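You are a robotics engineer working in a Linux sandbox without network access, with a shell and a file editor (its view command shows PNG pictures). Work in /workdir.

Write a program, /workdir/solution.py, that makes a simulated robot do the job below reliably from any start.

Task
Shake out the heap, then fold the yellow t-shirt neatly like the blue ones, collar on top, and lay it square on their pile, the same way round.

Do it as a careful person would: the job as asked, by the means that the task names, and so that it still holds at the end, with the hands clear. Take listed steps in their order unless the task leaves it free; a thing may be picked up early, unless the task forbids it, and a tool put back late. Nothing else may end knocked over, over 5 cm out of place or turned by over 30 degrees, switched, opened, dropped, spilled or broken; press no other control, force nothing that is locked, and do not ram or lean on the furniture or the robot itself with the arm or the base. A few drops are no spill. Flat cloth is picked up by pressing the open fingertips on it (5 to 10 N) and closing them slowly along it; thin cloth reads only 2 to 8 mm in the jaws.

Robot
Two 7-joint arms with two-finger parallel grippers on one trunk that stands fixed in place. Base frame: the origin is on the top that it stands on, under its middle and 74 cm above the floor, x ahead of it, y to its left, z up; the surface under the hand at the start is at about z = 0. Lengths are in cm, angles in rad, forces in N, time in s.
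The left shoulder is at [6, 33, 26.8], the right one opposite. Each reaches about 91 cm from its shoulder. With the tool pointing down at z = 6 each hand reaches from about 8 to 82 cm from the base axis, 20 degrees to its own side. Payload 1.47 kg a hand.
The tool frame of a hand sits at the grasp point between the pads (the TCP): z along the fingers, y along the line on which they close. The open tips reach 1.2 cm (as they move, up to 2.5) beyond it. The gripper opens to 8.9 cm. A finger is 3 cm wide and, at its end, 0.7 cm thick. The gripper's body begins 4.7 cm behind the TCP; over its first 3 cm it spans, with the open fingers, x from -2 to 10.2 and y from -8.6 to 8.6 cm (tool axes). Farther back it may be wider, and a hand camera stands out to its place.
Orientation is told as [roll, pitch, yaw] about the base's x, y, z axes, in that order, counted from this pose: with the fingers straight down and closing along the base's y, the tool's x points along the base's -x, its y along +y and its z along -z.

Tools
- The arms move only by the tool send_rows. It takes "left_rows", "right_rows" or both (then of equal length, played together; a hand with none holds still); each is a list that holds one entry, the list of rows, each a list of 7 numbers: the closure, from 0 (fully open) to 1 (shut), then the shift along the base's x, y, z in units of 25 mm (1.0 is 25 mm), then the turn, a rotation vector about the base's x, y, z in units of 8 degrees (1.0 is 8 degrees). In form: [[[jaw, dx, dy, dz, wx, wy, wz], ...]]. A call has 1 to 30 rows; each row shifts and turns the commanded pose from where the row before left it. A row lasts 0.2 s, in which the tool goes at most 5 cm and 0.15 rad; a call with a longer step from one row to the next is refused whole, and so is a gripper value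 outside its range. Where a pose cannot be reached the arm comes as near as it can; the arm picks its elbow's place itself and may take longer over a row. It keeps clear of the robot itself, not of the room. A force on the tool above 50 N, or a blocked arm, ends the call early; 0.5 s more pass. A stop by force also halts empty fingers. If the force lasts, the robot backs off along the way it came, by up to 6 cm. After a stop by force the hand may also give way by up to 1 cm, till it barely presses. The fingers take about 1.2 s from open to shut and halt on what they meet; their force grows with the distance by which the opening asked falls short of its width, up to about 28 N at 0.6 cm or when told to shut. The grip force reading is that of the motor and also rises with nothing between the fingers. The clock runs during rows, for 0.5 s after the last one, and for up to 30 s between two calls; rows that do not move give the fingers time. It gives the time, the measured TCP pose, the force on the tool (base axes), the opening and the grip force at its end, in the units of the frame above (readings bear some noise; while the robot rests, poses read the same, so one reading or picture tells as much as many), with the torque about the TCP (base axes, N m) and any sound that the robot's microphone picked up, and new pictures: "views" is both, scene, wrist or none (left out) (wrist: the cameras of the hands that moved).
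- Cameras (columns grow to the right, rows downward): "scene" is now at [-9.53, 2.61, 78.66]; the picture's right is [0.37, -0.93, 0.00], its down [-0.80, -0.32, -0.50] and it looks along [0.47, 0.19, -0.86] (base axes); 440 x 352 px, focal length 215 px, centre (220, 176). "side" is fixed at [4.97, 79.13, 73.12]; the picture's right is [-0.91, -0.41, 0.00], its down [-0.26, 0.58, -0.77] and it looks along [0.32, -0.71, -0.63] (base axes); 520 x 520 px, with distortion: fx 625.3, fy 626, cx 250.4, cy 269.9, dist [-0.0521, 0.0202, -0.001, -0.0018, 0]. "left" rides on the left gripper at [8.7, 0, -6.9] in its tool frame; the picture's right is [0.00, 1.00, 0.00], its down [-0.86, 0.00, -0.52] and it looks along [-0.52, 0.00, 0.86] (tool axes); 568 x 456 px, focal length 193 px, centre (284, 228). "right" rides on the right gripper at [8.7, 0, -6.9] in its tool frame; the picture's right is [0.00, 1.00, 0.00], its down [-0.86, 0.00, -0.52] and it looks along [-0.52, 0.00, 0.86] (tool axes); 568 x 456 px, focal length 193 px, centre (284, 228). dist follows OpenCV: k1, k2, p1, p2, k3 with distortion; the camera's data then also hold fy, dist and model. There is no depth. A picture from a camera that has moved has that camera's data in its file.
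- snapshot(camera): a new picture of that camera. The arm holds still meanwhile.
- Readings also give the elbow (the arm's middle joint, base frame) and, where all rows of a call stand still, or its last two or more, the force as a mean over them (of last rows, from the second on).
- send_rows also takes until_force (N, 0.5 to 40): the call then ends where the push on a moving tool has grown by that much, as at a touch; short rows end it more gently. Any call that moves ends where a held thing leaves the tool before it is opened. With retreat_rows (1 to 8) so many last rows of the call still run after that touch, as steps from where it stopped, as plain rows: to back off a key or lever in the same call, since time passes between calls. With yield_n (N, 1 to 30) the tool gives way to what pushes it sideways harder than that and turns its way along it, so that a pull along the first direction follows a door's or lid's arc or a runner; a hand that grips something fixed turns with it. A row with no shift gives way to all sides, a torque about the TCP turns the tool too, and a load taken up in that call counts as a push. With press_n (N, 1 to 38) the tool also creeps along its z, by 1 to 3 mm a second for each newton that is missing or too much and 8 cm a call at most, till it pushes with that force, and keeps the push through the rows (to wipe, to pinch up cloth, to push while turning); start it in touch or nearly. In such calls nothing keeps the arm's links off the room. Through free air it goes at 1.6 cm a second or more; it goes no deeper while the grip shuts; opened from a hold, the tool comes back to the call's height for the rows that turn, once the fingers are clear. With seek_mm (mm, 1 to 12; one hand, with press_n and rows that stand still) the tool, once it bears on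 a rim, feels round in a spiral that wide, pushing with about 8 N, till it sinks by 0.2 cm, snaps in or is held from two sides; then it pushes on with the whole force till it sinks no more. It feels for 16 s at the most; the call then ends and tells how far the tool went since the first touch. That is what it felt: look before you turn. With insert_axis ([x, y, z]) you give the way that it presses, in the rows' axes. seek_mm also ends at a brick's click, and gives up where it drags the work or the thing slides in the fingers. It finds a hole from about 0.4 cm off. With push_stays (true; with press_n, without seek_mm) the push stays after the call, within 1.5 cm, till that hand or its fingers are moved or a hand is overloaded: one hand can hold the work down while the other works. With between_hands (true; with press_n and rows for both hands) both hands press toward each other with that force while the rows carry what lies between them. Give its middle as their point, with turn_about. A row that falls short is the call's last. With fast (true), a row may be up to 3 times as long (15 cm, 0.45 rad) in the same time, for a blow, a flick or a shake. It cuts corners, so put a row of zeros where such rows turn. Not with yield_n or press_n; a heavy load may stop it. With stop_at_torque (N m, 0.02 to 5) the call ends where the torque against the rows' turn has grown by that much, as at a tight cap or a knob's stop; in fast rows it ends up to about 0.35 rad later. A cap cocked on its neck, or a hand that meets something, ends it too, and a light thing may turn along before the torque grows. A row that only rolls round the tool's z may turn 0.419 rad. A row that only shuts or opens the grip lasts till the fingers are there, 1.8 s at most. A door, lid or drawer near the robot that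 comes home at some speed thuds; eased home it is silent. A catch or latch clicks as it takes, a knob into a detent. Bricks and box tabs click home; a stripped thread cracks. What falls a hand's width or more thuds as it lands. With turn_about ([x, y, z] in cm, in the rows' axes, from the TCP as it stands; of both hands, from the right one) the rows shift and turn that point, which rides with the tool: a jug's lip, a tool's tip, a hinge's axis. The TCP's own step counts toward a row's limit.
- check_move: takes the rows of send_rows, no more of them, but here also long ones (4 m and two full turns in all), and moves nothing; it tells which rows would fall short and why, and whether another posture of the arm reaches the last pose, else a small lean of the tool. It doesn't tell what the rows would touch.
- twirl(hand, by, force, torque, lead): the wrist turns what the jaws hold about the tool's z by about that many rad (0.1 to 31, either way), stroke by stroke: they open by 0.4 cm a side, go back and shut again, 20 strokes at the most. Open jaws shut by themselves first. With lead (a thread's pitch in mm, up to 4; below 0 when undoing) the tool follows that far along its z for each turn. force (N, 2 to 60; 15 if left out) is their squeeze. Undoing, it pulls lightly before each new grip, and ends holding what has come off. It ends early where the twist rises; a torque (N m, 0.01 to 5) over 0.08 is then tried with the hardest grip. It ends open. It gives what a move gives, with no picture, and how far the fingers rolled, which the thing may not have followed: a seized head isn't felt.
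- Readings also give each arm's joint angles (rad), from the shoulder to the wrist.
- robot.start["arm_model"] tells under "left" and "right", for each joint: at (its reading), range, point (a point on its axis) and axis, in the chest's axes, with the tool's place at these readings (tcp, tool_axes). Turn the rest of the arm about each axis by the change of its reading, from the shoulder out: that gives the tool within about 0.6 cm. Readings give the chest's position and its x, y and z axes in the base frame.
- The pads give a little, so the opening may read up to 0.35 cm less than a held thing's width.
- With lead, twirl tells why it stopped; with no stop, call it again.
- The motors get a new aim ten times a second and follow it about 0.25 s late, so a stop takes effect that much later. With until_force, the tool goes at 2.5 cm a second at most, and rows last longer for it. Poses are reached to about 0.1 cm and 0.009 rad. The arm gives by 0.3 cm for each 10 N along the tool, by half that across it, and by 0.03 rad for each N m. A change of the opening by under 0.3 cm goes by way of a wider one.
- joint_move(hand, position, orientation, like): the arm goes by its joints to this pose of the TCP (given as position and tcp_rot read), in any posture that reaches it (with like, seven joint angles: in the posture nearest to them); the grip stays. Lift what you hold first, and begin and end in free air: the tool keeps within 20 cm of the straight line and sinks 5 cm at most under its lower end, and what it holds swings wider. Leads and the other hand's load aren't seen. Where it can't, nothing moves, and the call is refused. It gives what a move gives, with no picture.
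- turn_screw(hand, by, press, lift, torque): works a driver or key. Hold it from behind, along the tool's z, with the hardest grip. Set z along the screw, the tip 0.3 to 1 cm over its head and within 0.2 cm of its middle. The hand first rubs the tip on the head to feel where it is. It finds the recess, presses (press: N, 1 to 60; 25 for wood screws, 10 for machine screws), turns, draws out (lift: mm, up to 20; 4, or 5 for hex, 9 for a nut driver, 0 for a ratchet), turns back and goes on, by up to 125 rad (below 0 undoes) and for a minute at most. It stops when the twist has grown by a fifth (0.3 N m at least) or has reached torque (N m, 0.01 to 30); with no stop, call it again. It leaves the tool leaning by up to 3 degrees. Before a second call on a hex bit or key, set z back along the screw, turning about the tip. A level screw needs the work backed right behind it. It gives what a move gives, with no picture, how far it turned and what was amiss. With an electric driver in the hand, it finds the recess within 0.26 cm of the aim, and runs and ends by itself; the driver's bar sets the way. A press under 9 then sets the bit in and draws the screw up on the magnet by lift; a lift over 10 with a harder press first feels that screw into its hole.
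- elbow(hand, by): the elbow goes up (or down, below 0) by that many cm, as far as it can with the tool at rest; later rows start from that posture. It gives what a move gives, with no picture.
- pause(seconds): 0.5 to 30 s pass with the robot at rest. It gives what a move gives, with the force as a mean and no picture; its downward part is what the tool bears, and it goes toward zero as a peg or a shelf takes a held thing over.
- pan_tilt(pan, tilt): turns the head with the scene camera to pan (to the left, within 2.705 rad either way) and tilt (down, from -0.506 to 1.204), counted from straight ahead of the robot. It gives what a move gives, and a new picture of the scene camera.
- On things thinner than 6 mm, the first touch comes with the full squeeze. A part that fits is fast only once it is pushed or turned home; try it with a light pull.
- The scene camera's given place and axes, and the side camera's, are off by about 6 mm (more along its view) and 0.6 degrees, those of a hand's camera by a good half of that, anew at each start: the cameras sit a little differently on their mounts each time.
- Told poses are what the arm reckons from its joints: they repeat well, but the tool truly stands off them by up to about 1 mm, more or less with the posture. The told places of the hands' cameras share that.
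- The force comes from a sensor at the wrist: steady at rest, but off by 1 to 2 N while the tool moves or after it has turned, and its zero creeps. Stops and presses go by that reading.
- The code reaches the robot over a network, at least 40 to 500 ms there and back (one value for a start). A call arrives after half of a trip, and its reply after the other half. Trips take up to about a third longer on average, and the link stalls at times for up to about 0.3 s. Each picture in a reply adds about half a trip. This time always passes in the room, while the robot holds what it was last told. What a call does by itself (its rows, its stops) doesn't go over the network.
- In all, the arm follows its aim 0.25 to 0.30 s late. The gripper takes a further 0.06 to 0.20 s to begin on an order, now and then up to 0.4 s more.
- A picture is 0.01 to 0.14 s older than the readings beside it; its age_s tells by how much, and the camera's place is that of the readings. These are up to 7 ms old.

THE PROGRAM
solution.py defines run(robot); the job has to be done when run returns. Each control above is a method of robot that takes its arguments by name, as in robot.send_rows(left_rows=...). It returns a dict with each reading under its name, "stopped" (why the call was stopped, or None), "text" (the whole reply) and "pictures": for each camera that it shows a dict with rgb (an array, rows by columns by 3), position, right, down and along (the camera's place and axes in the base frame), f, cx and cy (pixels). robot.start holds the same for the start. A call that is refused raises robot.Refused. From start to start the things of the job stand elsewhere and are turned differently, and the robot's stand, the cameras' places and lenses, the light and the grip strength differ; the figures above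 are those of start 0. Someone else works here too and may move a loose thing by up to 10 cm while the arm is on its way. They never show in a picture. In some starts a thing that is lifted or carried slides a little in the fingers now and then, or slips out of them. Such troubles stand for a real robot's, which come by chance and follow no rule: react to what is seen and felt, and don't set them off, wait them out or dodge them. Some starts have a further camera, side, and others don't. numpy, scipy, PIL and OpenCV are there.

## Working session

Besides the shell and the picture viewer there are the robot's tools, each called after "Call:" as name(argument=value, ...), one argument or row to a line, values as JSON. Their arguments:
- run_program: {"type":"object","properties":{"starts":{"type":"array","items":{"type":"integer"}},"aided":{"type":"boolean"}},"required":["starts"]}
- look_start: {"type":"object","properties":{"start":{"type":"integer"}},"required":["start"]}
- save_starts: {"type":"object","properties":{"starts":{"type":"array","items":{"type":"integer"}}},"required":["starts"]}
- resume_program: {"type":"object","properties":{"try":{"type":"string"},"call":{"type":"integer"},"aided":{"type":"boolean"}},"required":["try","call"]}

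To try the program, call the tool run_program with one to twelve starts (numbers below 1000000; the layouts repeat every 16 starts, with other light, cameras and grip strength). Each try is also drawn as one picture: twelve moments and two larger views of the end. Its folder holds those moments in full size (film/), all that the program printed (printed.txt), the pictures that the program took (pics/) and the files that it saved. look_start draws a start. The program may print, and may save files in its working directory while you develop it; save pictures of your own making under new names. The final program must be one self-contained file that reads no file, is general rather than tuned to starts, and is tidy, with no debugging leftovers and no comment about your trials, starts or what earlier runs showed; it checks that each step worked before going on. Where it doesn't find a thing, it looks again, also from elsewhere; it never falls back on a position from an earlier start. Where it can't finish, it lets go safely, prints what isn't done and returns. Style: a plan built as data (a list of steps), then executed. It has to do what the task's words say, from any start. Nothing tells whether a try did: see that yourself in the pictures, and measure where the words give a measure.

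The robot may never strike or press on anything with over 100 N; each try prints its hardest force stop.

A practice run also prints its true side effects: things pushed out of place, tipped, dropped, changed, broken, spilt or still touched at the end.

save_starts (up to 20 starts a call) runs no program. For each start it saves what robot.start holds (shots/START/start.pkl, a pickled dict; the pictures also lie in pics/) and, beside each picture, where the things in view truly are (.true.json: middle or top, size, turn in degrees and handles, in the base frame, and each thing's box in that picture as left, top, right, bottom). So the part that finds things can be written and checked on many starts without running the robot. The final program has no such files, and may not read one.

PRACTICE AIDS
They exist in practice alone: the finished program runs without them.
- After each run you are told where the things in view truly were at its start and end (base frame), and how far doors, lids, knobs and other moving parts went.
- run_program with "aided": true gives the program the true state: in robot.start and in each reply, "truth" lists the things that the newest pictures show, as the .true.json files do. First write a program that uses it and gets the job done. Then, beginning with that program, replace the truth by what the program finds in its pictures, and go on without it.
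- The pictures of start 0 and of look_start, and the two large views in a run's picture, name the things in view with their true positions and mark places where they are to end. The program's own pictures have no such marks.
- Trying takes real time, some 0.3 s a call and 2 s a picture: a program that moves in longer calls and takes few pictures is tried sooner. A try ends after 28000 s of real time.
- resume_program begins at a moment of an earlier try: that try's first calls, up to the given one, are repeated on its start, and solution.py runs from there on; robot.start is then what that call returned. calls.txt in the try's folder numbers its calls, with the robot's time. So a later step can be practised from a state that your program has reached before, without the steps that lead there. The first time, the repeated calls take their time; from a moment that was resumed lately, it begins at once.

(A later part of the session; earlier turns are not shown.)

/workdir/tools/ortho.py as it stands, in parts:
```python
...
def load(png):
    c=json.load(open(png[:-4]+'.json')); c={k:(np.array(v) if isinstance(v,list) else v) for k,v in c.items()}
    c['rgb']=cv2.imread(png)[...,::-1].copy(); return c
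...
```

View /workdir/view/a.png

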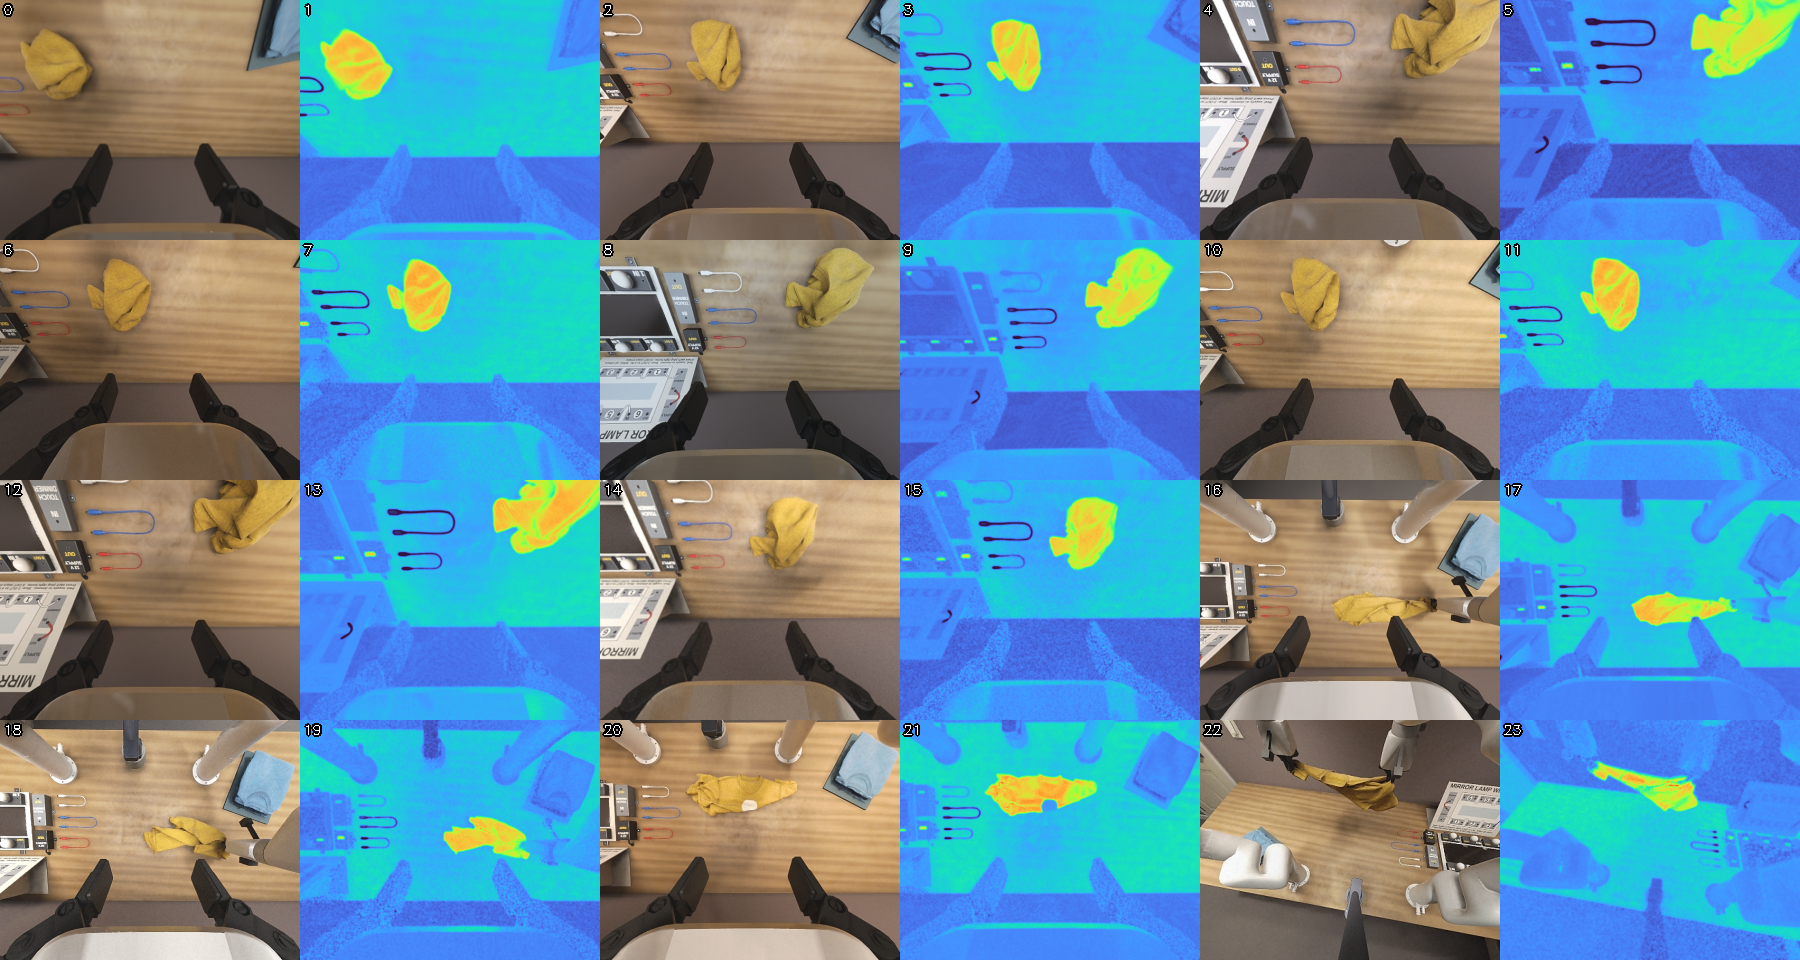

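```bash
cd /workdir; cat > src/core.py <<'E'
import math

import cv2
import numpy as np
from scipy import ndimage
from scipy.spatial.transform import Rotation

HANDS = ("left", "right")
SIDE = {"left": 1, "right": -1}
SHOULDER = {"left": np.array([6.0, 33.0]), "right": np.array([6.0, -33.0])}


def unit(v):
    v = np.asarray(v, float)
    return v / max(np.linalg.norm(v), 1e-9)


def heading(v):
    return math.atan2(v[1], v[0])


def direction(angle):
    return np.array([math.cos(angle), math.sin(angle)])


def wrap(angle):
    return (angle + math.pi) % (2 * math.pi) - math.pi


def across(v):
    return np.array([-v[1], v[0]])


def at(xy, z):
    return np.array([xy[0], xy[1], z], float)


# ---------------------------------------------------------------- arms

class Pose:
    """A hand's place, the heading of its camera side, its lean (toward a level vector, rad) and its closure."""

    def __init__(self, p, yaw, lean=(0.0, 0.0), jaw=0.0):
        self.p, self.yaw, self.lean, self.jaw = np.array(p, float), yaw, np.array(lean, float), jaw

    def but(self, **changes):
        return Pose(**{**vars(self), **changes})

    def toward(self, other, s):
        return Pose(*(a + s * (b - a) for a, b in zip(vars(self).values(), vars(other).values())))

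    def rotation(self):
        lean = Rotation.from_rotvec([self.lean[1], -self.lean[0], 0.0])
        return lean * Rotation.from_rotvec([0.0, 0.0, self.yaw - math.pi])


def wound(hand, xy, yaw):
    """The same heading, counted so that the wrist is within its range there."""
    bearing = heading(np.asarray(xy[:2]) - SHOULDER[hand])
    return bearing + wrap(yaw - bearing)


class Arms:
    """Keeps the commanded poses and turns waypoints into rows."""

    def __init__(self, robot):
        self.robot, self.reply = robot, robot.start
        self.pose = {}
        for hand in HANDS:
            here = self.measured(hand)
            joints = self.reply[hand + "_joint angles"]
            guess = heading(here.p[:2] - SHOULDER[hand]) + SIDE[hand] * joints[6]
            jaw = float(np.clip(1 - self.opening(hand) / 8.9, 0, 1))
            self.pose[hand] = here.but(yaw=guess + wrap(here.yaw - guess), jaw=1.0 if jaw > 0.8 else jaw)

    def opening(self, hand):
        return self.reply[hand + "_opening"]

    def force(self, hand):
        return np.array(self.reply[hand + "_contact_force"], float)

    def measured(self, hand):
        turn = Rotation.from_euler("xyz", self.reply[hand + "_tcp_rot"])
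        fingers = turn.apply([0, 0, -1.0])
        lean = unit(fingers[:2]) * math.atan2(np.linalg.norm(fingers[:2]), -fingers[2])
        upright = Rotation.from_rotvec([-lean[1], lean[0], 0.0]) * turn
        return Pose(self.reply[hand + "_position"], upright.as_rotvec()[2] + math.pi, lean)

    def adopt(self, hand):
        here, old = self.measured(hand), self.pose[hand]
        self.pose[hand] = here.but(yaw=old.yaw + wrap(here.yaw - old.yaw), jaw=old.jaw)

    def follow(self, path, step=4.6, touching=False, **options):
        """Goes through waypoints, each {hand: Pose} with an optional "rows" or "step". True if it got there."""
        hands = [h for h in HANDS if any(h in point for point in path)]
        turn_step = 0.42 if options.get("fast") else 0.14
        track = [{h: self.pose[h] for h in hands}]
        for point in path:
            start = track[-1]
            goal = {h: point.get(h, start[h]) for h in hands}
            count = point.get("rows", 1)
            for h in hands:
                turn = math.hypot(goal[h].yaw - start[h].yaw, np.linalg.norm(goal[h].lean - start[h].lean))
                count = max(count, math.ceil(np.linalg.norm(goal[h].p - start[h].p) / point.get("step", step)),
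                            math.ceil(turn / turn_step))
            track += [{h: start[h].toward(goal[h], (i + 1) / count) for h in hands} for i in range(count)]
        views = options.pop("views", None)
        arrived = True
        for first in range(0, len(track) - 1, 30):
            part = track[first:first + 31]
            rows = {h + "_rows": [[self.row(a[h], b[h]) for a, b in zip(part, part[1:])]] for h in hands}
            shown = {"views": views} if views and first + 31 >= len(track) else {}
            self.reply = self.robot.send_rows(**rows, **options, **shown)
            self.pose.update(part[-1])
            for h in hands:
                here = self.measured(h)
                miss = np.linalg.norm(here.p - self.pose[h].p)
                twist = (here.rotation() * self.pose[h].rotation().inv()).magnitude()
                if self.reply["stopped"] or miss > (2.0 if touching else 0.6) or twist > 0.08:
                    trace("short", h, round(miss, 1), round(twist, 2), self.pose[h].p.round(1), self.reply["text"][:300] if miss > 1 and not self.reply["stopped"] else "")
                    self.adopt(h)
                    arrived = False
            trace_reply(self.reply)
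            if self.reply["stopped"]:
                break
        return arrived

    @staticmethod
    def row(a, b):
        turn = (b.rotation() * a.rotation().inv()).as_rotvec()
        return [float(x) for x in (b.jaw, *((b.p - a.p) / 2.5), *(turn / math.radians(8)))]

    def go(self, poses, **options):
        return self.follow([poses], **options)

    def shifted(self, hands, by, **changes):
        return {h: self.pose[h].but(p=self.pose[h].p + by, **changes) for h in hands}


# ---------------------------------------------------------------- pictures

CELL = 0.25
X_TOP, Y_LEFT, MAP_SHAPE = 85.0, 125.0, (420, 720)


def cells_to_xy(cells):
    """(column, row) of the table map to base x, y."""
    cells = np.asarray(cells, float)
    return np.stack([X_TOP - CELL * cells[..., 1], Y_LEFT - CELL * cells[..., 0]], -1)


def xy_to_cells(xy):
    xy = np.asarray(xy, float)
    return np.stack([(Y_LEFT - xy[..., 1]) / CELL, (X_TOP - xy[..., 0]) / CELL], -1)


MAP_XY = cells_to_xy(np.stack(np.meshgrid(np.arange(MAP_SHAPE[1]), np.arange(MAP_SHAPE[0])), -1))


def project(picture, points):
    d = np.asarray(points, float) - np.asarray(picture["position"])
    depth = np.maximum(d @ np.asarray(picture["along"]), 1e-3)
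    u = picture["cx"] + picture["f"] * (d @ np.asarray(picture["right"])) / depth
    v = picture["cy"] + picture["f"] * (d @ np.asarray(picture["down"])) / depth
    return np.stack([u, v], -1) - 0.5


class View:
    """A picture laid onto a level plane, as a map of the table."""

    def __init__(self, picture, z=0.5, on_hand=True):
        self.picture = picture
        uv = project(picture, np.dstack([MAP_XY, np.full(MAP_SHAPE, z)])).astype(np.float32)
        rgb = np.asarray(picture["rgb"], np.float32)
        clear = np.ones(rgb.shape[:2], np.uint8)
        if on_hand:
            clear[int(picture["cy"] + 0.16 * picture["f"]):] = 0
        self.seen = cv2.remap(clear, uv[..., 0], uv[..., 1], cv2.INTER_NEAREST) > 0
        self.rgb = cv2.remap(rgb, uv[..., 0], uv[..., 1], cv2.INTER_LINEAR, borderMode=cv2.BORDER_REPLICATE)
        r, g, b = np.moveaxis(np.log(cv2.GaussianBlur(self.rgb, (0, 0), 0.8) + 8), 2, 0)
        self.yellow, self.warm = (g - b) - 0.7 * (r - g), r - b
        table = self.seen & (MAP_XY[..., 0] > 0) & (MAP_XY[..., 0] < 65) & (self.warm > 0.25)
        self.wood_yellow = float(np.percentile(self.yellow[table], 40)) if table.any() else 0.2
        self.wood_warm = float(np.percentile(self.warm[table], 40)) if table.any() else 0.6

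    def shirt(self):
        return largest(self.seen & (self.yellow > self.wood_yellow + 0.2), 40.0)

    def pile(self):
        return largest(self.seen & (self.warm < -0.22), 150.0)


def disc(radius):
    size = 2 * int(round(radius / CELL)) + 1
    return cv2.getStructuringElement(cv2.MORPH_ELLIPSE, (size, size))


def largest(mask, least_area):
    """The largest patch of a mask with its holes filled, as a Shape, or None."""
    mask = cv2.morphologyEx(mask.astype(np.uint8), cv2.MORPH_CLOSE, disc(0.5))
    mask = cv2.morphologyEx(mask, cv2.MORPH_OPEN, disc(0.25))
    count, labels, stats, _ = cv2.connectedComponentsWithStats(mask)
    if count < 2 or stats[1:, cv2.CC_STAT_AREA].max() * CELL ** 2 < least_area:
        return None
    return Shape(ndimage.binary_fill_holes(labels == 1 + np.argmax(stats[1:, cv2.CC_STAT_AREA])))


class Shape:
    """A patch on the table map."""

    def __init__(self, mask):
        self.mask = mask
        self.points = MAP_XY[mask]
        self.area = len(self.points) * CELL ** 2
        self.centre = self.points.mean(0)
        contours, _ = cv2.findContours(mask.astype(np.uint8), cv2.RETR_EXTERNAL, cv2.CHAIN_APPROX_NONE)
        self.outline = cells_to_xy(max(contours, key=len)[:, 0])

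    def outward(self, tip, radius=5.0):
        near = self.points[np.linalg.norm(self.points - tip, axis=1) < radius]
        return unit(tip - near.mean(0))

    def farthest_from(self, xy):
        return self.outline[np.argmax(np.linalg.norm(self.outline - xy, axis=1))]

    def loose_end(self):
        """The point of the outline that sticks out farthest from the bulk."""
        bulk = cv2.morphologyEx(self.mask.astype(np.uint8), cv2.MORPH_OPEN, disc(4.5))
        if not bulk.any():
            return self.farthest_from(self.centre)
        away = ndimage.distance_transform_edt(bulk == 0)
        cells = np.rint(xy_to_cells(self.outline)).astype(int)
        return self.outline[np.argmax(away[cells[:, 1], cells[:, 0]])]
E
cat > src/dev.py <<'E'
import time as _time, pickle as _pickle
_T0=_time.time(); _LOG=open('log.txt','w'); _N=[0]
def trace(*a):
    print(*a,file=_LOG); _LOG.flush()
def true_shirt(r):
    for t in r.get('truth') or []:
        if t['name']=='yellow t-shirt': return t
def trace_reply(r):
    _N[0]+=1
    f=lambda v:' '.join(f'{x:.1f}' for x in v)
    trace(f"  #{_N[0]} r{_time.time()-_T0:.0f} t{r['time_s']}",r['stopped'] or '',*[f"{h[0].upper()}[{f(r[h+'_position'])}] F[{f(r[h+'_contact_force'])}] o{r[h+'_opening']} j7 {r[h+'_joint angles'][6]:.1f} ez{r[h+'_elbow'][2]:.0f}" for h in('left','right')])
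    t=true_shirt(r)
    if t: trace('       T',*['['+f(c)+']' for c in t['own_corners']],'n['+f(t['neck'])+']',t['lies_open'],t['top_z'])
_K=[0]
def keep(tag,view,marks=(),shape=None,lines=(),reply=None):
    _K[0]+=1
    im=np.clip(view.rgb[...,::-1],0,255).astype(np.uint8); im[~view.seen]//=3
    im=cv2.resize(im,None,fx=2,fy=2,interpolation=cv2.INTER_CUBIC)
    px=lambda p:np.rint(xy_to_cells(np.asarray(p)[...,:2])*2+0.5).astype(np.int32)
    if shape is not None: im[tuple(px(shape.outline[::3])[:,::-1].T)]=(255,0,255)
    for l in lines: cv2.polylines(im,[px(l)],True,(255,255,0),1)
    for m in marks: cv2.drawMarker(im,tuple(map(int,px(m))),(0,0,255),0,9,1)
    c=shape.centre if shape is not None else np.array([40,20.])
    a=px(c); im=np.pad(im,((300,300),(300,300),(0,0)))[a[1]+300-240:a[1]+300+240,a[0]+300-280:a[0]+300+280]
    cv2.imwrite(f'v{_K[0]:02d}_{tag}.jpg',im)
    _pickle.dump((view.picture,reply.get('truth') if reply else None),open(f'v{_K[0]:02d}_{tag}.pkl','wb'))
E
cat > src/exp1.py <<'E'
PINCH_JAW=0.5
def look(a,centre,other=True):
    p=at(centre+[-8,0],44)
    poses={'left':Pose(p,wound('left',p,0.0),(0.2,0),0.0)}
    q=at([28,min(centre[1]-42,-15)],42)
    if other: poses['right']=Pose(q,-1.57,(0,0),0.0)
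    up={h:a.pose[h].but(p=at(a.pose[h].p,max(a.pose[h].p[2],14))) for h in poses}
    a.follow([up,poses],views='wrist')
    return View(a.reply['pictures']['left'])
def grip_yaw(hand,xy,out,later):
    """heading for a pinch that straddles a tip; later = (xy, outward direction) where it will be carried"""
    best=None
    for flip in (0,math.pi):
        y0=wound(hand,xy,heading(out)+flip); y1=y0+wrap(heading(later[1])-heading(out))
        m=max(abs(y0-heading(xy-SHOULDER[hand])),abs(y1-heading(later[0]-SHOULDER[hand])))+(0.9 if flip else 0)
        if best is None or m<best[0]: best=(m,y0,y1)
    return best[1:]
def pinch(a,grips,over=12):
    lean={h:unit(xy-SHOULDER[h])*float(np.clip((np.linalg.norm(xy-SHOULDER[h])-68)/24,0,0.5)) for h,(xy,yaw) in grips.items()}
    a.follow([{h:Pose(at(xy,over),yaw,lean[h],PINCH_JAW) for h,(xy,yaw) in grips.items()},
              {h:Pose(at(xy,5.5),yaw,lean[h],PINCH_JAW) for h,(xy,yaw) in grips.items()}])
    zero={h:a.force(h)[2] for h in grips}
    a.follow([{**{h:a.pose[h].but(p=at(a.pose[h].p,2.1)) for h in grips},'rows':3}],touching=True)
    a.follow([{**a.shifted(grips,[0,0,0.25],jaw=1.0),'rows':5},{**a.shifted(grips,[0,0,0.35],jaw=1.0),'rows':3}],touching=True)
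def shake(a,hands,by,n=2,**kw):
    here=a.shifted(hands,0); there=a.shifted(hands,np.array(by))
    a.follow([there,there,here,here]*n,step=15,fast=True,**kw)
def stretch(a):
    d=unit(a.pose['left'].p-a.pose['right'].p)
    a.follow([{h:a.pose[h].but(p=a.pose[h].p+SIDE[h]*d*6) for h in HANDS}],step=0.3,until_force=1.5)
    trace('stretched',np.linalg.norm(a.pose['left'].p-a.pose['right'].p))
def release(a,hands):
    a.follow([{h:a.pose[h].but(jaw=PINCH_JAW) for h in hands}])
def two_hand(a,grips,yc,drop,tag):
    W=np.linalg.norm(grips['left'][0]-grips['right'][0])
    spot={h:np.array([38,yc+SIDE[h]*(W/2-2)]) for h in HANDS}
    yaws={h:grip_yaw(h,*grips[h],(spot[h],np.array([0,SIDE[h]]))) for h in HANDS}
    pinch(a,{h:(grips[h][0],yaws[h][0]) for h in HANDS if a.pose[h].jaw<1})
    a.follow([a.shifted(HANDS,[0,0,8]),{h:Pose(at(spot[h],44),yaws[h][1],jaw=1.0) for h in HANDS}])
    stretch(a)
    shake(a,HANDS,[10,0,3],views='both')
    d=np.array([0,1,0])
    xz=lambda x,z:{h:a.pose[h].but(p=[x,a.pose[h].p[1]-SIDE[h]*0.5,z]) for h in HANDS}
    a.follow([xz(56,drop+5),xz(50,drop-4),xz(22,4)],step=4)
    release(a,HANDS)
def run(robot):
    a=Arms(robot)
    views=[View(p,3.0,c!='scene') for c,p in robot.start['pictures'].items() if c!='side']
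    heap=max((s for s in (v.shirt() for v in views) if s),key=lambda s:s.area)
    v=look(a,np.array([36,heap.centre[1]+25])); keep('wide',v,shape=v.pile(),reply=a.reply)
    for t in a.reply.get('truth') or []:
        if t['name'] in('folded blue t-shirt','pile board','blue link lead'): trace(t)
    yr=[t for t in robot.start['truth'] if t['name']=='blue link lead'][0]['corners'][0][1]
    v=look(a,heap.centre+[0,-4]); s=v.shirt(); tip=s.loose_end(); out=s.outward(tip); g=tip-2*out
    keep('heap',v,[tip,g],s,reply=a.reply)
    end=np.array([42,yr+50])
    y0,y1=grip_yaw('left',g,out,(end,np.array([0,1])))
    y0=min((wound('left',g,heading(out)+k) for k in(0,math.pi)),key=lambda y:abs(y-heading(out)) if abs(wrap(y-heading(out)))<1 else 9)
    pinch(a,{'left':(g,y0)})
    hang=np.array([40,yr+16]); lean=unit(hang-SHOULDER['left'])*0.5
    a.follow([a.shifted(['left'],[0,0,10]),{'left':Pose(at(hang,60),y0,lean,1.0)}])
    shake(a,['left'],[0,0,-9],views='scene')
    yc=yr+29
    a.follow([{'left':Pose([42,yr+6,54],y0,lean*0.6,1.0)},{'left':Pose([42,yr+13,44],y0,(0,0),1.0)},{'left':Pose([42,yr+50,8],y0,(0,0),1.0)}],step=4)
    q=np.array([40,yr+6,26.])
    a.go({'right':Pose(q,-1.57,(0,0),PINCH_JAW)},views='both')
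    v=View(a.reply['pictures']['right']); s=v.shirt(); tip=s.farthest_from(a.pose['left'].p[:2]); out=s.outward(tip); g=tip-2*out
    keep('line',v,[tip,g],s,reply=a.reply)
    lo=direction(a.pose['left'].yaw); lo=lo*np.sign(lo[1])
    two_hand(a,{'left':(a.pose['left'].p[:2],lo),'right':(g,out)},yc,28,'diag')
    ends={h:a.pose[h].p[:2] for h in HANDS}
    v=look(a,np.array([38,yc])); s=v.shirt()
    n=across(unit(ends['left']-ends['right'])); apex=s.outline[np.argmax(np.abs((s.outline-ends['left'])@n))]
    far=s.farthest_from(apex)
    pair=sorted([apex,far],key=lambda p:-p[1])
    grips={h:(t-2*s.outward(t),s.outward(t)) for h,t in zip(HANDS,pair)}
    keep('diag',v,[apex,far]+[g[0] for g in grips.values()],s,reply=a.reply)
    two_hand(a,grips,yc,35,'flat')
    v=look(a,np.array([38,yc])); s=v.shirt(); keep('flat',v,[],s,reply=a.reply)
    trace('area',s.area)
E
cat > tools/build.sh <<'E'
#!/bin/bash
cd /workdir; cat "$@" > solution.py; python3 -m py_compile solution.py && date
E
chmod +x tools/build.sh
cat > tools/fake.py <<'E'
"""Kinematic stand-in for the robot: catches coding errors without the simulator."""
import pickle,sys,os,copy,math,numpy as np
from scipy.spatial.transform import Rotation as R
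class Fake:
    class Refused(Exception): pass
    def __init__(s,n,pics=None):
        s.start=pickle.load(open(f'/workdir/shots/{n}/start.pkl','rb')); s.r=dict(s.start)
        import json
        s.start['truth']=json.load(open(f'/workdir/shots/{n}/pics/000_scene.true.json'))['things']
        s.pics=pics; s.calls=0
    def send_rows(s,left_rows=None,right_rows=None,views=None,fast=False,**k):
        r=s.r=dict(s.r); s.calls+=1
        for h,rows in(('left',left_rows),('right',right_rows)):
            if not rows: continue
            assert 1<=len(rows[0])<=30
            for row in rows[0]:
                m=3 if fast else 1
                assert np.linalg.norm(row[1:4])*2.5<=5*m+1e-6,row
                assert np.linalg.norm(row[4:])*math.radians(8)<=0.15*m+1e-6,row
                assert 0<=row[0]<=1,row
                r[h+'_position']=list(np.array(r[h+'_position'])+2.5*np.array(row[1:4]))
                r[h+'_tcp_rot']=list((R.from_rotvec(np.array(row[4:])*math.radians(8))*R.from_euler('xyz',r[h+'_tcp_rot'])).as_euler('xyz'))
                r[h+'_opening']=round(max(0.4,8.9*(1-row[0])),2)
        r['time_s']=round(r['time_s']+0.8+0.2*len((left_rows or right_rows)[0]),1)
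        return r
if __name__=='__main__':
    os.makedirs('/tmp/fake',exist_ok=True); os.chdir('/tmp/fake'); sys.path.insert(0,'/workdir')
    import solution; solution.run(Fake(int(sys.argv[1])))
E
tools/build.sh src/core.py src/dev.py src/exp1.py; python3 tools/fake.py 1; cut -c1-170 /tmp/fake/log.txt | head -12; tail -2 /tmp/fake/log.txt
```

```text
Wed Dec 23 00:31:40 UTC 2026
  #1 r0 t6.8  L[29.0 30.1 43.0] F[0.0 0.0 0.0] o8.9 j7 -2.5 ez55 R[30.3 -15.1 40.2] F[0.0 0.0 0.0] o8.9 j7 -2.4 ez55
  #2 r0 t8.6  L[28.0 32.1 44.0] F[0.0 0.0 0.0] o8.9 j7 -2.5 ez55 R[28.0 -15.0 42.0] F[0.0 0.0 0.0] o8.9 j7 -2.4 ez55
  #3 r0 t11.0  L[23.7 3.1 44.0] F[0.0 0.0 0.0] o8.9 j7 -2.5 ez55 R[28.0 -38.9 42.0] F[0.0 0.0 0.0] o8.9 j7 -2.4 ez55
  #4 r0 t15.6  L[30.6 -4.0 5.5] F[0.0 0.0 0.0] o4.45 j7 -2.5 ez55 R[28.0 -38.9 42.0] F[0.0 0.0 0.0] o8.9 j7 -2.4 ez55
  #5 r0 t17.0  L[30.6 -4.0 2.1] F[0.0 0.0 0.0] o4.45 j7 -2.5 ez55 R[28.0 -38.9 42.0] F[0.0 0.0 0.0] o8.9 j7 -2.4 ez55
  #6 r0 t19.4  L[30.6 -4.0 2.5] F[0.0 0.0 0.0] o0.4 j7 -2.5 ez55 R[28.0 -38.9 42.0] F[0.0 0.0 0.0] o8.9 j7 -2.4 ez55
  #7 r0 t23.0  L[40.0 1.8 60.0] F[0.0 0.0 0.0] o0.4 j7 -2.5 ez55 R[28.0 -38.9 42.0] F[0.0 0.0 0.0] o8.9 j7 -2.4 ez55
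  #8 r0 t25.4  L[40.0 1.8 60.0] F[0.0 0.0 0.0] o0.4 j7 -2.5 ez55 R[28.0 -38.9 42.0] F[0.0 0.0 0.0] o8.9 j7 -2.4 ez55
  #9 r0 t30.2  L[42.0 35.8 8.0] F[0.0 0.0 0.0] o0.4 j7 -2.5 ez55 R[28.0 -38.9 42.0] F[0.0 0.0 0.0] o8.9 j7 -2.4 ez55
  #10 r0 t32.6  L[42.0 35.8 8.0] F[0.0 0.0 0.0] o0.4 j7 -2.5 ez55 R[40.0 -8.2 26.0] F[0.0 0.0 0.0] o4.45 j7 -2.4 ez55
  #11 r0 t37.4  L[42.0 35.8 8.0] F[0.0 0.0 0.0] o0.4 j7 -2.5 ez55 R[30.5 -3.2 5.5] F[0.0 0.0 0.0] o4.45 j7 -2.4 ez55
  #12 r0 t38.8  L[42.0 35.8 8.0] F[0.0 0.0 0.0] o0.4 j7 -2.5 ez55 R[30.5 -3.2 2.1] F[0.0 0.0 0.0] o4.45 j7 -2.4 ez55
  #28 r0 t96.4  L[30.0 14.8 44.0] F[0.0 0.0 0.0] o8.9 j7 -2.5 ez55 R[28.0 -27.2 42.0] F[0.0 0.0 0.0] o8.9 j7 -2.4 ez55
area 284.25
```

Call:
run_program(
  starts=[0,1,2,3,5,7,8,9,11,12,13,15],
  aided=true,
)

```text
start 0: the program ran to its end; ended at 103 s after 29 calls; force stops 0; side effects: none; picture: runs/007_start0/film.png
truly, at the start (base frame, cm): yellow t-shirt middle [29.7, 24.7, 3.5], its own corners (two of the hem, then the upper outer ends) [[28.8, 29.5, 0.1], [30.7, 24.5, 0.1], [22.9, 15.1, 0.1], [25.2, 23.3, 0.1]], the middle of its top edge [26.5, 22.5, 5.8], 16% lying open; blue link lead middle [34.8, 0.0, 0.2]; red link lead middle [44.8, -2.0, 0.3]; blue barrel plug middle [37.0, -9.3, 0.6], turned 180.0 degrees; red barrel plug middle [42.6, -9.3, 0.6], turned -3.0 degrees; blue barrel plug middle [32.6, -9.3, 0.6], turned 0.0 degrees; red barrel plug middle [47.0, -9.3, 0.6], turned -176.0 degrees; white link lead middle [24.8, -2.5, 0.3]; white barrel plug middle [27.0, -9.3, 0.6], turned -175.0 degrees; white barrel plug middle [22.6, -9.3, 0.6], turned -4.0 degrees
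truly, at the end (base frame, cm): yellow t-shirt middle [49.8, 46.6, 1.3], its own corners (two of the hem, then the upper outer ends) [[48.1, 18.5, 0.2], [42.1, 40.2, 0.7], [60.4, 73.0, 0.5], [44.2, 35.6, 0.1]], the middle of its top edge [46.3, 61.4, 0.2], 34% lying open; white barrel plug middle [27.0, -9.3, 0.6], turned -175.0 degrees; blue barrel plug middle [32.6, -9.3, 0.6], turned 0.0 degrees; white barrel plug middle [22.6, -9.3, 0.6], turned -4.0 degrees; blue barrel plug middle [37.0, -9.3, 0.6], turned 180.0 degrees; white link lead middle [24.8, -2.5, 0.3]; red barrel plug middle [42.6, -9.3, 0.6], turned -3.0 degrees; blue link lead middle [34.8, 0.0, 0.2]

start 1: the program ran to its end; ended at 109 s after 28 calls; force stops 0; side effects: none; picture: runs/007_start1/film.png
truly, at the start (base frame, cm): yellow t-shirt middle [31.2, 6.6, 3.5], its own corners (two of the hem, then the upper outer ends) [[28.0, 10.3, 0.1], [32.1, 6.9, 0.1], [29.9, -5.0, 0.1], [27.9, 3.2, 0.1]], the middle of its top edge [29.5, 3.2, 5.8], 16% lying open; red link lead middle [39.8, -22.0, 0.3]; red barrel plug middle [42.0, -29.3, 0.6], turned -176.0 degrees; blue link lead middle [29.8, -20.0, 0.2]; red barrel plug middle [37.6, -29.3, 0.6], turned -3.0 degrees; blue barrel plug middle [32.0, -29.3, 0.6], turned 180.0 degrees; blue barrel plug middle [27.6, -29.3, 0.6], turned 0.0 degrees; white link lead middle [19.8, -22.5, 0.3]; white barrel plug middle [22.0, -29.3, 0.6], turned -175.0 degrees; white barrel plug middle [17.6, -29.3, 0.6], turned -4.0 degrees
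truly, at the end (base frame, cm): yellow t-shirt middle [29.6, 16.0, 0.8], its own corners (two of the hem, then the upper outer ends) [[52.2, 2.9, 0.9], [44.5, 20.5, 1.0], [20.8, 40.0, 0.5], [24.9, -10.4, 0.7]], the middle of its top edge [31.5, 16.8, 0.7], 58% lying open; blue barrel plug middle [27.6, -29.3, 0.6], turned 0.0 degrees; blue barrel plug middle [32.0, -29.3, 0.6], turned 180.0 degrees; white barrel plug middle [22.0, -29.3, 0.6], turned -175.0 degrees; blue link lead middle [29.8, -20.0, 0.2]; red barrel plug middle [37.6, -29.3, 0.6], turned -3.0 degrees; white barrel plug middle [17.6, -29.3, 0.6], turned -4.0 degrees; white link lead middle [19.8, -22.5, 0.3]; red link lead middle [39.8, -22.0, 0.3]; red barrel plug middle [42.0, -29.3, 0.6], turned -176.0 degrees

start 2: the program ran to its end; ended at 88 s after 29 calls; force stops 0; side effects: none; picture: runs/007_start2/film.png
truly, at the start (base frame, cm): yellow t-shirt middle [29.2, -0.6, 3.5], its own corners (two of the hem, then the upper outer ends) [[25.1, 2.1, 0.1], [30.0, 0.0, 0.1], [31.3, -12.1, 0.1], [27.1, -4.8, 0.1]], the middle of its top edge [28.5, -4.4, 5.8], 16% lying open; red link lead middle [39.8, -27.0, 0.3]; blue link lead middle [29.8, -25.0, 0.2]; red barrel plug middle [42.0, -34.3, 0.6], turned -176.0 degrees; red barrel plug middle [37.6, -34.3, 0.6], turned -3.0 degrees; blue barrel plug middle [32.0, -34.3, 0.6], turned 180.0 degrees; blue barrel plug middle [27.6, -34.3, 0.6], turned 0.0 degrees; white link lead middle [19.8, -27.5, 0.3]; white barrel plug middle [22.0, -34.3, 0.6], turned -175.0 degrees; white barrel plug middle [17.6, -34.3, 0.6], turned -4.0 degrees
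truly, at the end (base frame, cm): yellow t-shirt middle [45.0, -12.2, 3.1], its own corners (two of the hem, then the upper outer ends) [[45.6, -9.3, 0.1], [45.4, -13.3, 0.9], [43.2, -22.5, 0.8], [39.5, -8.8, 0.1]], the middle of its top edge [40.6, -15.5, 1.1], 16% lying open

start 3: the program ran to its end; ended at 84 s after 29 calls; force stops 0; side effects: ml blue was pushed out of place; picture: runs/007_start3/film.png
truly, at the start (base frame, cm): yellow t-shirt middle [33.4, 0.5, 3.5], its own corners (two of the hem, then the upper outer ends) [[30.0, 4.1, 0.1], [34.3, 0.9, 0.1], [32.9, -11.2, 0.1], [30.4, -3.1, 0.1]], the middle of its top edge [31.9, -3.0, 5.8], 16% lying open; red link lead middle [44.8, -27.0, 0.3]; blue link lead middle [34.8, -25.0, 0.2]; red barrel plug middle [42.6, -34.3, 0.6], turned -3.0 degrees; blue barrel plug middle [37.0, -34.3, 0.6], turned 180.0 degrees; red barrel plug middle [47.0, -34.3, 0.6], turned -176.0 degrees; blue barrel plug middle [32.6, -34.3, 0.6], turned 0.0 degrees; white link lead middle [24.8, -27.5, 0.3]; white barrel plug middle [27.0, -34.3, 0.6], turned -175.0 degrees; white barrel plug middle [22.6, -34.3, 0.6], turned -4.0 degrees
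truly, at the end (base frame, cm): yellow t-shirt middle [44.2, -9.0, 2.8], its own corners (two of the hem, then the upper outer ends) [[50.9, -17.4, 1.6], [48.6, -11.0, 5.6], [42.0, -3.7, 6.9], [45.5, -5.8, 0.1]], the middle of its top edge [40.6, -13.1, 0.7], 19% lying open; blue link lead middle [50.6, -9.1, 4.2]; blue barrel plug middle [51.0, -0.8, 1.2], turned -165.0 degrees

start 5: the program ran to its end; ended at 87 s after 29 calls; force stops 1, the hardest at 50 N; side effects: none; picture: runs/007_start5/film.png
truly, at the start (base frame, cm): yellow t-shirt middle [30.1, 0.9, 3.5], its own corners (two of the hem, then the upper outer ends) [[27.7, 5.1, 0.1], [31.1, 1.0, 0.1], [26.6, -10.3, 0.1], [26.3, -1.9, 0.1]], the middle of its top edge [27.8, -2.2, 5.8], 16% lying open; red link lead middle [39.8, -27.0, 0.3]; blue link lead middle [29.8, -25.0, 0.2]; red barrel plug middle [42.0, -34.3, 0.6], turned -176.0 degrees; red barrel plug middle [37.6, -34.3, 0.6], turned -3.0 degrees; blue barrel plug middle [32.0, -34.3, 0.6], turned 180.0 degrees; blue barrel plug middle [27.6, -34.3, 0.6], turned 0.0 degrees; white link lead middle [19.8, -27.5, 0.3]; white barrel plug middle [22.0, -34.3, 0.6], turned -175.0 degrees
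truly, at the end (base frame, cm): yellow t-shirt middle [46.5, -11.7, 2.9], its own corners (two of the hem, then the upper outer ends) [[48.7, -11.7, 0.1], [44.9, -9.3, 0.2], [40.4, -16.9, 0.1], [48.3, -5.4, 0.1]], the middle of its top edge [42.7, -10.4, 0.9], 20% lying open

start 7: the program ran to its end; ended at 83 s after 29 calls; force stops 2, the hardest at 68 N; side effects: none; picture: runs/007_start7/film.png
truly, at the start (base frame, cm): yellow t-shirt middle [28.0, -2.5, 3.5], its own corners (two of the hem, then the upper outer ends) [[25.2, 1.4, 0.1], [29.0, -2.3, 0.1], [25.9, -14.0, 0.1], [24.6, -5.7, 0.1]], the middle of its top edge [26.1, -5.8, 5.8], 16% lying open; blue link lead middle [34.8, -30.0, 0.2]; red link lead middle [44.8, -32.0, 0.3]; blue barrel plug middle [37.0, -39.3, 0.6], turned 180.0 degrees; red barrel plug middle [42.6, -39.3, 0.6], turned -3.0 degrees; blue barrel plug middle [32.6, -39.3, 0.6], turned 0.0 degrees; white link lead middle [24.8, -32.5, 0.3]; red barrel plug middle [47.0, -39.3, 0.6], turned -176.0 degrees; white barrel plug middle [27.0, -39.3, 0.6], turned -175.0 degrees; white barrel plug middle [22.6, -39.3, 0.6], turned -4.0 degrees
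truly, at the end (base frame, cm): yellow t-shirt middle [47.7, -15.4, 3.0], its own corners (two of the hem, then the upper outer ends) [[50.1, -14.6, 0.2], [48.4, -18.4, 0.3], [38.5, -31.2, 0.8], [46.0, -4.9, 0.9]], the middle of its top edge [43.5, -15.4, 1.1], 20% lying open; red link lead middle [44.8, -32.0, 0.3]; blue link lead middle [34.8, -30.0, 0.2]; red barrel plug middle [47.0, -39.3, 0.6], turned -6.0 degrees

start 8: the program ran to its end; ended at 128 s after 29 calls; force stops 1, the hardest at 50 N; side effects: none; picture: runs/007_start8/film.png
truly, at the start (base frame, cm): yellow t-shirt middle [25.2, 34.9, 3.5], its own corners (two of the hem, then the upper outer ends) [[23.3, 39.4, 0.1], [26.2, 35.0, 0.1], [20.7, 24.1, 0.1], [21.1, 32.5, 0.1]], the middle of its top edge [22.6, 32.1, 5.8], 16% lying open; red barrel plug middle [47.0, 0.7, 0.6], turned -176.0 degrees; red barrel plug middle [42.6, 0.7, 0.6], turned -3.0 degrees; red link lead middle [44.8, 8.0, 0.3]; blue barrel plug middle [37.0, 0.7, 0.6], turned 180.0 degrees; blue barrel plug middle [32.6, 0.7, 0.6], turned 0.0 degrees; blue link lead middle [34.8, 10.0, 0.2]; white barrel plug middle [27.0, 0.7, 0.6], turned -176.0 degrees; white link lead middle [24.8, 7.5, 0.3]; white barrel plug middle [22.6, 0.7, 0.6], turned -4.0 degrees; wiring chart middle [61.2, -30.0, 13.3], turned -90.0 degrees
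truly, at the end (base frame, cm): yellow t-shirt middle [52.3, 55.9, 1.5], its own corners (two of the hem, then the upper outer ends) [[48.6, 26.9, 0.5], [45.0, 51.2, 0.2], [66.1, 78.7, 1.8], [49.0, 44.3, 0.1]], the middle of its top edge [51.9, 69.8, 0.2], 34% lying open; white barrel plug middle [27.0, 0.7, 0.6], turned -176.0 degrees; blue barrel plug middle [32.6, 0.7, 0.6], turned 0.0 degrees; white barrel plug middle [22.6, 0.7, 0.6], turned -4.0 degrees

start 9: the program ran to its end; ended at 112 s after 28 calls; force stops 0; side effects: none; picture: runs/007_start9/film.png
truly, at the start (base frame, cm): yellow t-shirt middle [25.0, 8.4, 3.5], its own corners (two of the hem, then the upper outer ends) [[21.8, 12.0, 0.1], [26.0, 8.7, 0.1], [24.0, -3.3, 0.1], [21.9, 4.8, 0.1]], the middle of its top edge [23.4, 4.9, 5.8], 16% lying open; red link lead middle [39.8, -22.0, 0.3]; blue link lead middle [29.8, -20.0, 0.2]; red barrel plug middle [37.6, -29.3, 0.6], turned -3.0 degrees; red barrel plug middle [42.0, -29.3, 0.6], turned -176.0 degrees; blue barrel plug middle [32.0, -29.3, 0.6], turned 180.0 degrees; blue barrel plug middle [27.6, -29.3, 0.6], turned 0.0 degrees; white link lead middle [19.8, -22.5, 0.3]; white barrel plug middle [22.0, -29.3, 0.6], turned -176.0 degrees; white barrel plug middle [17.6, -29.3, 0.6], turned -4.0 degrees
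truly, at the end (base frame, cm): yellow t-shirt middle [31.9, 15.4, 0.9], its own corners (two of the hem, then the upper outer ends) [[21.4, -10.5, 1.5], [38.5, 8.5, 0.2], [19.9, 38.5, 1.8], [51.4, 6.3, 0.1]], the middle of its top edge [39.3, 30.0, 0.2], 57% lying open; blue barrel plug middle [27.6, -29.3, 0.6], turned 0.0 degrees; blue barrel plug middle [32.0, -29.3, 0.6], turned 180.0 degrees; white barrel plug middle [22.0, -29.3, 0.6], turned -176.0 degrees; blue link lead middle [29.8, -20.0, 0.2]; red barrel plug middle [37.6, -29.3, 0.6], turned -3.0 degrees; white barrel plug middle [17.6, -29.3, 0.6], turned -4.0 degrees; white link lead middle [19.8, -22.5, 0.3]; red link lead middle [39.8, -22.0, 0.3]; red barrel plug middle [42.0, -29.3, 0.6], turned -176.0 degrees

start 11: the program crashed; ended at 35 s after 9 calls; force stops 0; side effects: wt tee is still touched; picture: runs/007_start11/film.png
truly, at the start (base frame, cm): yellow t-shirt middle [31.3, -12.5, 3.5], its own corners (two of the hem, then the upper outer ends) [[27.8, -9.1, 0.1], [32.2, -12.1, 0.1], [31.1, -24.2, 0.1], [28.4, -16.3, 0.1]], the middle of its top edge [29.9, -16.1, 5.8], 16% lying open; red barrel plug middle [37.6, -44.3, 0.6], turned -3.0 degrees; red barrel plug middle [42.0, -44.3, 0.6], turned -176.0 degrees; blue barrel plug middle [32.0, -44.3, 0.6], turned 180.0 degrees; blue barrel plug middle [27.6, -44.3, 0.6], turned 0.0 degrees; red link lead middle [39.8, -37.0, 0.3]; white barrel plug middle [22.0, -44.3, 0.6], turned -176.0 degrees; blue link lead middle [29.8, -35.0, 0.2]; wiring chart middle [56.2, -75.0, 13.3], turned -90.0 degrees; white barrel plug middle [17.6, -44.3, 0.6], turned -4.0 degrees; white link lead middle [19.8, -37.5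, 0.3]
truly, at the end (base frame, cm): yellow t-shirt middle [41.5, -12.3, 34.0], its own corners (two of the hem, then the upper outer ends) [[43.8, -10.3, 10.4], [36.7, -18.9, 27.6], [39.7, -16.3, 57.7], [40.9, -7.7, 12.3]], the middle of its top edge [47.8, -7.1, 39.1], 8% lying open; red link lead middle [39.8, -37.0, 0.3]; blue link lead middle [29.8, -35.0, 0.2]; red barrel plug middle [42.0, -44.3, 0.6], turned -176.0 degrees; red barrel plug middle [37.6, -44.3, 0.6], turned -3.0 degrees; blue barrel plug middle [32.0, -44.3, 0.6], turned 180.0 degrees; blue barrel plug middle [27.6, -44.3, 0.6], turned 0.0 degrees; white link lead middle [19.8, -37.5, 0.3]; white barrel plug middle [22.0, -44.3, 0.6], turned -176.0 degrees; white barrel plug middle [17.6, -44.3, 0.6], turned -4.0 degrees
Traceback (most recent call last):
  File "solution.py", line 326, in run
    v=View(a.reply['pictures']['right']); s=v.shirt(); tip=s.farthest_from(a.pose['left'].p[:2]); out=s.outward(tip); g=tip-2*out
                                                           ^^^^^^^^^^^^^^^
AttributeError: 'NoneType' object has no attribute 'farthest_from'

start 12: the program ran to its end; ended at 99 s after 29 calls; force stops 0; side effects: none; picture: runs/007_start12/film.png
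truly, at the start (base frame, cm): yellow t-shirt middle [25.8, 37.3, 3.5], its own corners (two of the hem, then the upper outer ends) [[24.5, 42.0, 0.1], [26.8, 37.2, 0.1], [19.8, 27.2, 0.1], [21.4, 35.5, 0.1]], the middle of its top edge [22.8, 34.9, 5.8], 17% lying open; red barrel plug middle [47.0, 0.7, 0.6], turned -176.0 degrees; red barrel plug middle [42.6, 0.7, 0.6], turned -3.0 degrees; red link lead middle [44.8, 8.0, 0.3]; blue barrel plug middle [37.0, 0.7, 0.6], turned 180.0 degrees; blue link lead middle [34.8, 10.0, 0.2]; blue barrel plug middle [32.6, 0.7, 0.6], turned 0.0 degrees; white barrel plug middle [27.0, 0.7, 0.6], turned -175.0 degrees; white link lead middle [24.8, 7.5, 0.3]; white barrel plug middle [22.6, 0.7, 0.6], turned -4.0 degrees; wiring chart middle [61.2, -30.0, 13.3], turned -90.0 degrees
truly, at the end (base frame, cm): yellow t-shirt middle [38.3, 24.4, 2.4], its own corners (two of the hem, then the upper outer ends) [[30.7, 36.0, 1.0], [35.0, 23.1, 0.2], [47.1, 12.0, 1.2], [23.7, 30.7, 0.4]], the middle of its top edge [33.6, 21.8, 3.3], 25% lying open; white barrel plug middle [27.0, 0.7, 0.6], turned -175.0 degrees; blue barrel plug middle [32.6, 0.7, 0.6], turned 0.0 degrees; white barrel plug middle [22.6, 0.7, 0.6], turned -4.0 degrees

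start 13: the program ran to its end; ended at 92 s after 29 calls; force stops 1, the hardest at 50 N; side effects: none; picture: runs/007_start13/film.png
truly, at the start (base frame, cm): yellow t-shirt middle [26.3, 2.9, 3.5], its own corners (two of the hem, then the upper outer ends) [[22.7, 6.2, 0.1], [27.2, 3.3, 0.1], [26.6, -8.8, 0.1], [23.6, -1.0, 0.1]], the middle of its top edge [25.1, -0.8, 5.8], 16% lying open; red link lead middle [39.8, -27.0, 0.3]; blue link lead middle [29.8, -25.0, 0.2]; red barrel plug middle [42.0, -34.3, 0.6], turned -176.0 degrees; red barrel plug middle [37.6, -34.3, 0.6], turned -3.0 degrees; blue barrel plug middle [32.0, -34.3, 0.6], turned 180.0 degrees; blue barrel plug middle [27.6, -34.3, 0.6], turned 0.0 degrees; white link lead middle [19.8, -27.5, 0.3]; white barrel plug middle [22.0, -34.3, 0.6], turned -175.0 degrees; white barrel plug middle [17.6, -34.3, 0.6], turned -4.0 degrees
truly, at the end (base frame, cm): yellow t-shirt middle [46.1, -11.0, 2.5], its own corners (two of the hem, then the upper outer ends) [[53.5, -17.8, 0.4], [47.3, -15.2, 5.6], [41.7, -22.8, 0.2], [43.3, -4.7, 0.8]], the middle of its top edge [43.2, -12.3, 1.6], 21% lying open

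start 15: the program ran to its end; ended at 119 s after 28 calls; force stops 0; side effects: none; picture: runs/007_start15/film.png
truly, at the start (base frame, cm): yellow t-shirt middle [36.7, 14.2, 3.5], its own corners (two of the hem, then the upper outer ends) [[32.9, 17.3, 0.1], [37.6, 14.7, 0.1], [37.6, 2.5, 0.1], [34.2, 10.2, 0.1]], the middle of its top edge [35.6, 10.5, 5.8], 16% lying open; red link lead middle [44.8, -12.0, 0.3]; blue link lead middle [34.8, -10.0, 0.2]; red barrel plug middle [47.0, -19.3, 0.6], turned -176.0 degrees; red barrel plug middle [42.6, -19.3, 0.6], turned -3.0 degrees; blue barrel plug middle [37.0, -19.3, 0.6], turned 180.0 degrees; blue barrel plug middle [32.6, -19.3, 0.6], turned 0.0 degrees; white link lead middle [24.8, -12.5, 0.3]
truly, at the end (base frame, cm): yellow t-shirt middle [57.6, 35.0, 1.7], its own corners (two of the hem, then the upper outer ends) [[52.5, 19.9, 0.3], [56.6, 34.5, 0.8], [59.8, 60.5, 1.1], [60.0, 9.5, 0.1]], the middle of its top edge [64.1, 36.5, 0.3], 31% lying open; white barrel plug middle [27.0, -19.3, 0.6], turned -176.0 degrees; blue barrel plug middle [32.6, -19.3, 0.6], turned 0.0 degrees; white barrel plug middle [22.6, -19.3, 0.6], turned -4.0 degrees; white link lead middle [24.8, -12.5, 0.3]; blue barrel plug middle [37.0, -19.3, 0.6], turned 180.0 degrees; blue link lead middle [34.8, -10.0, 0.2]; red barrel plug middle [42.6, -19.3, 0.6], turned -3.0 degrees
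```

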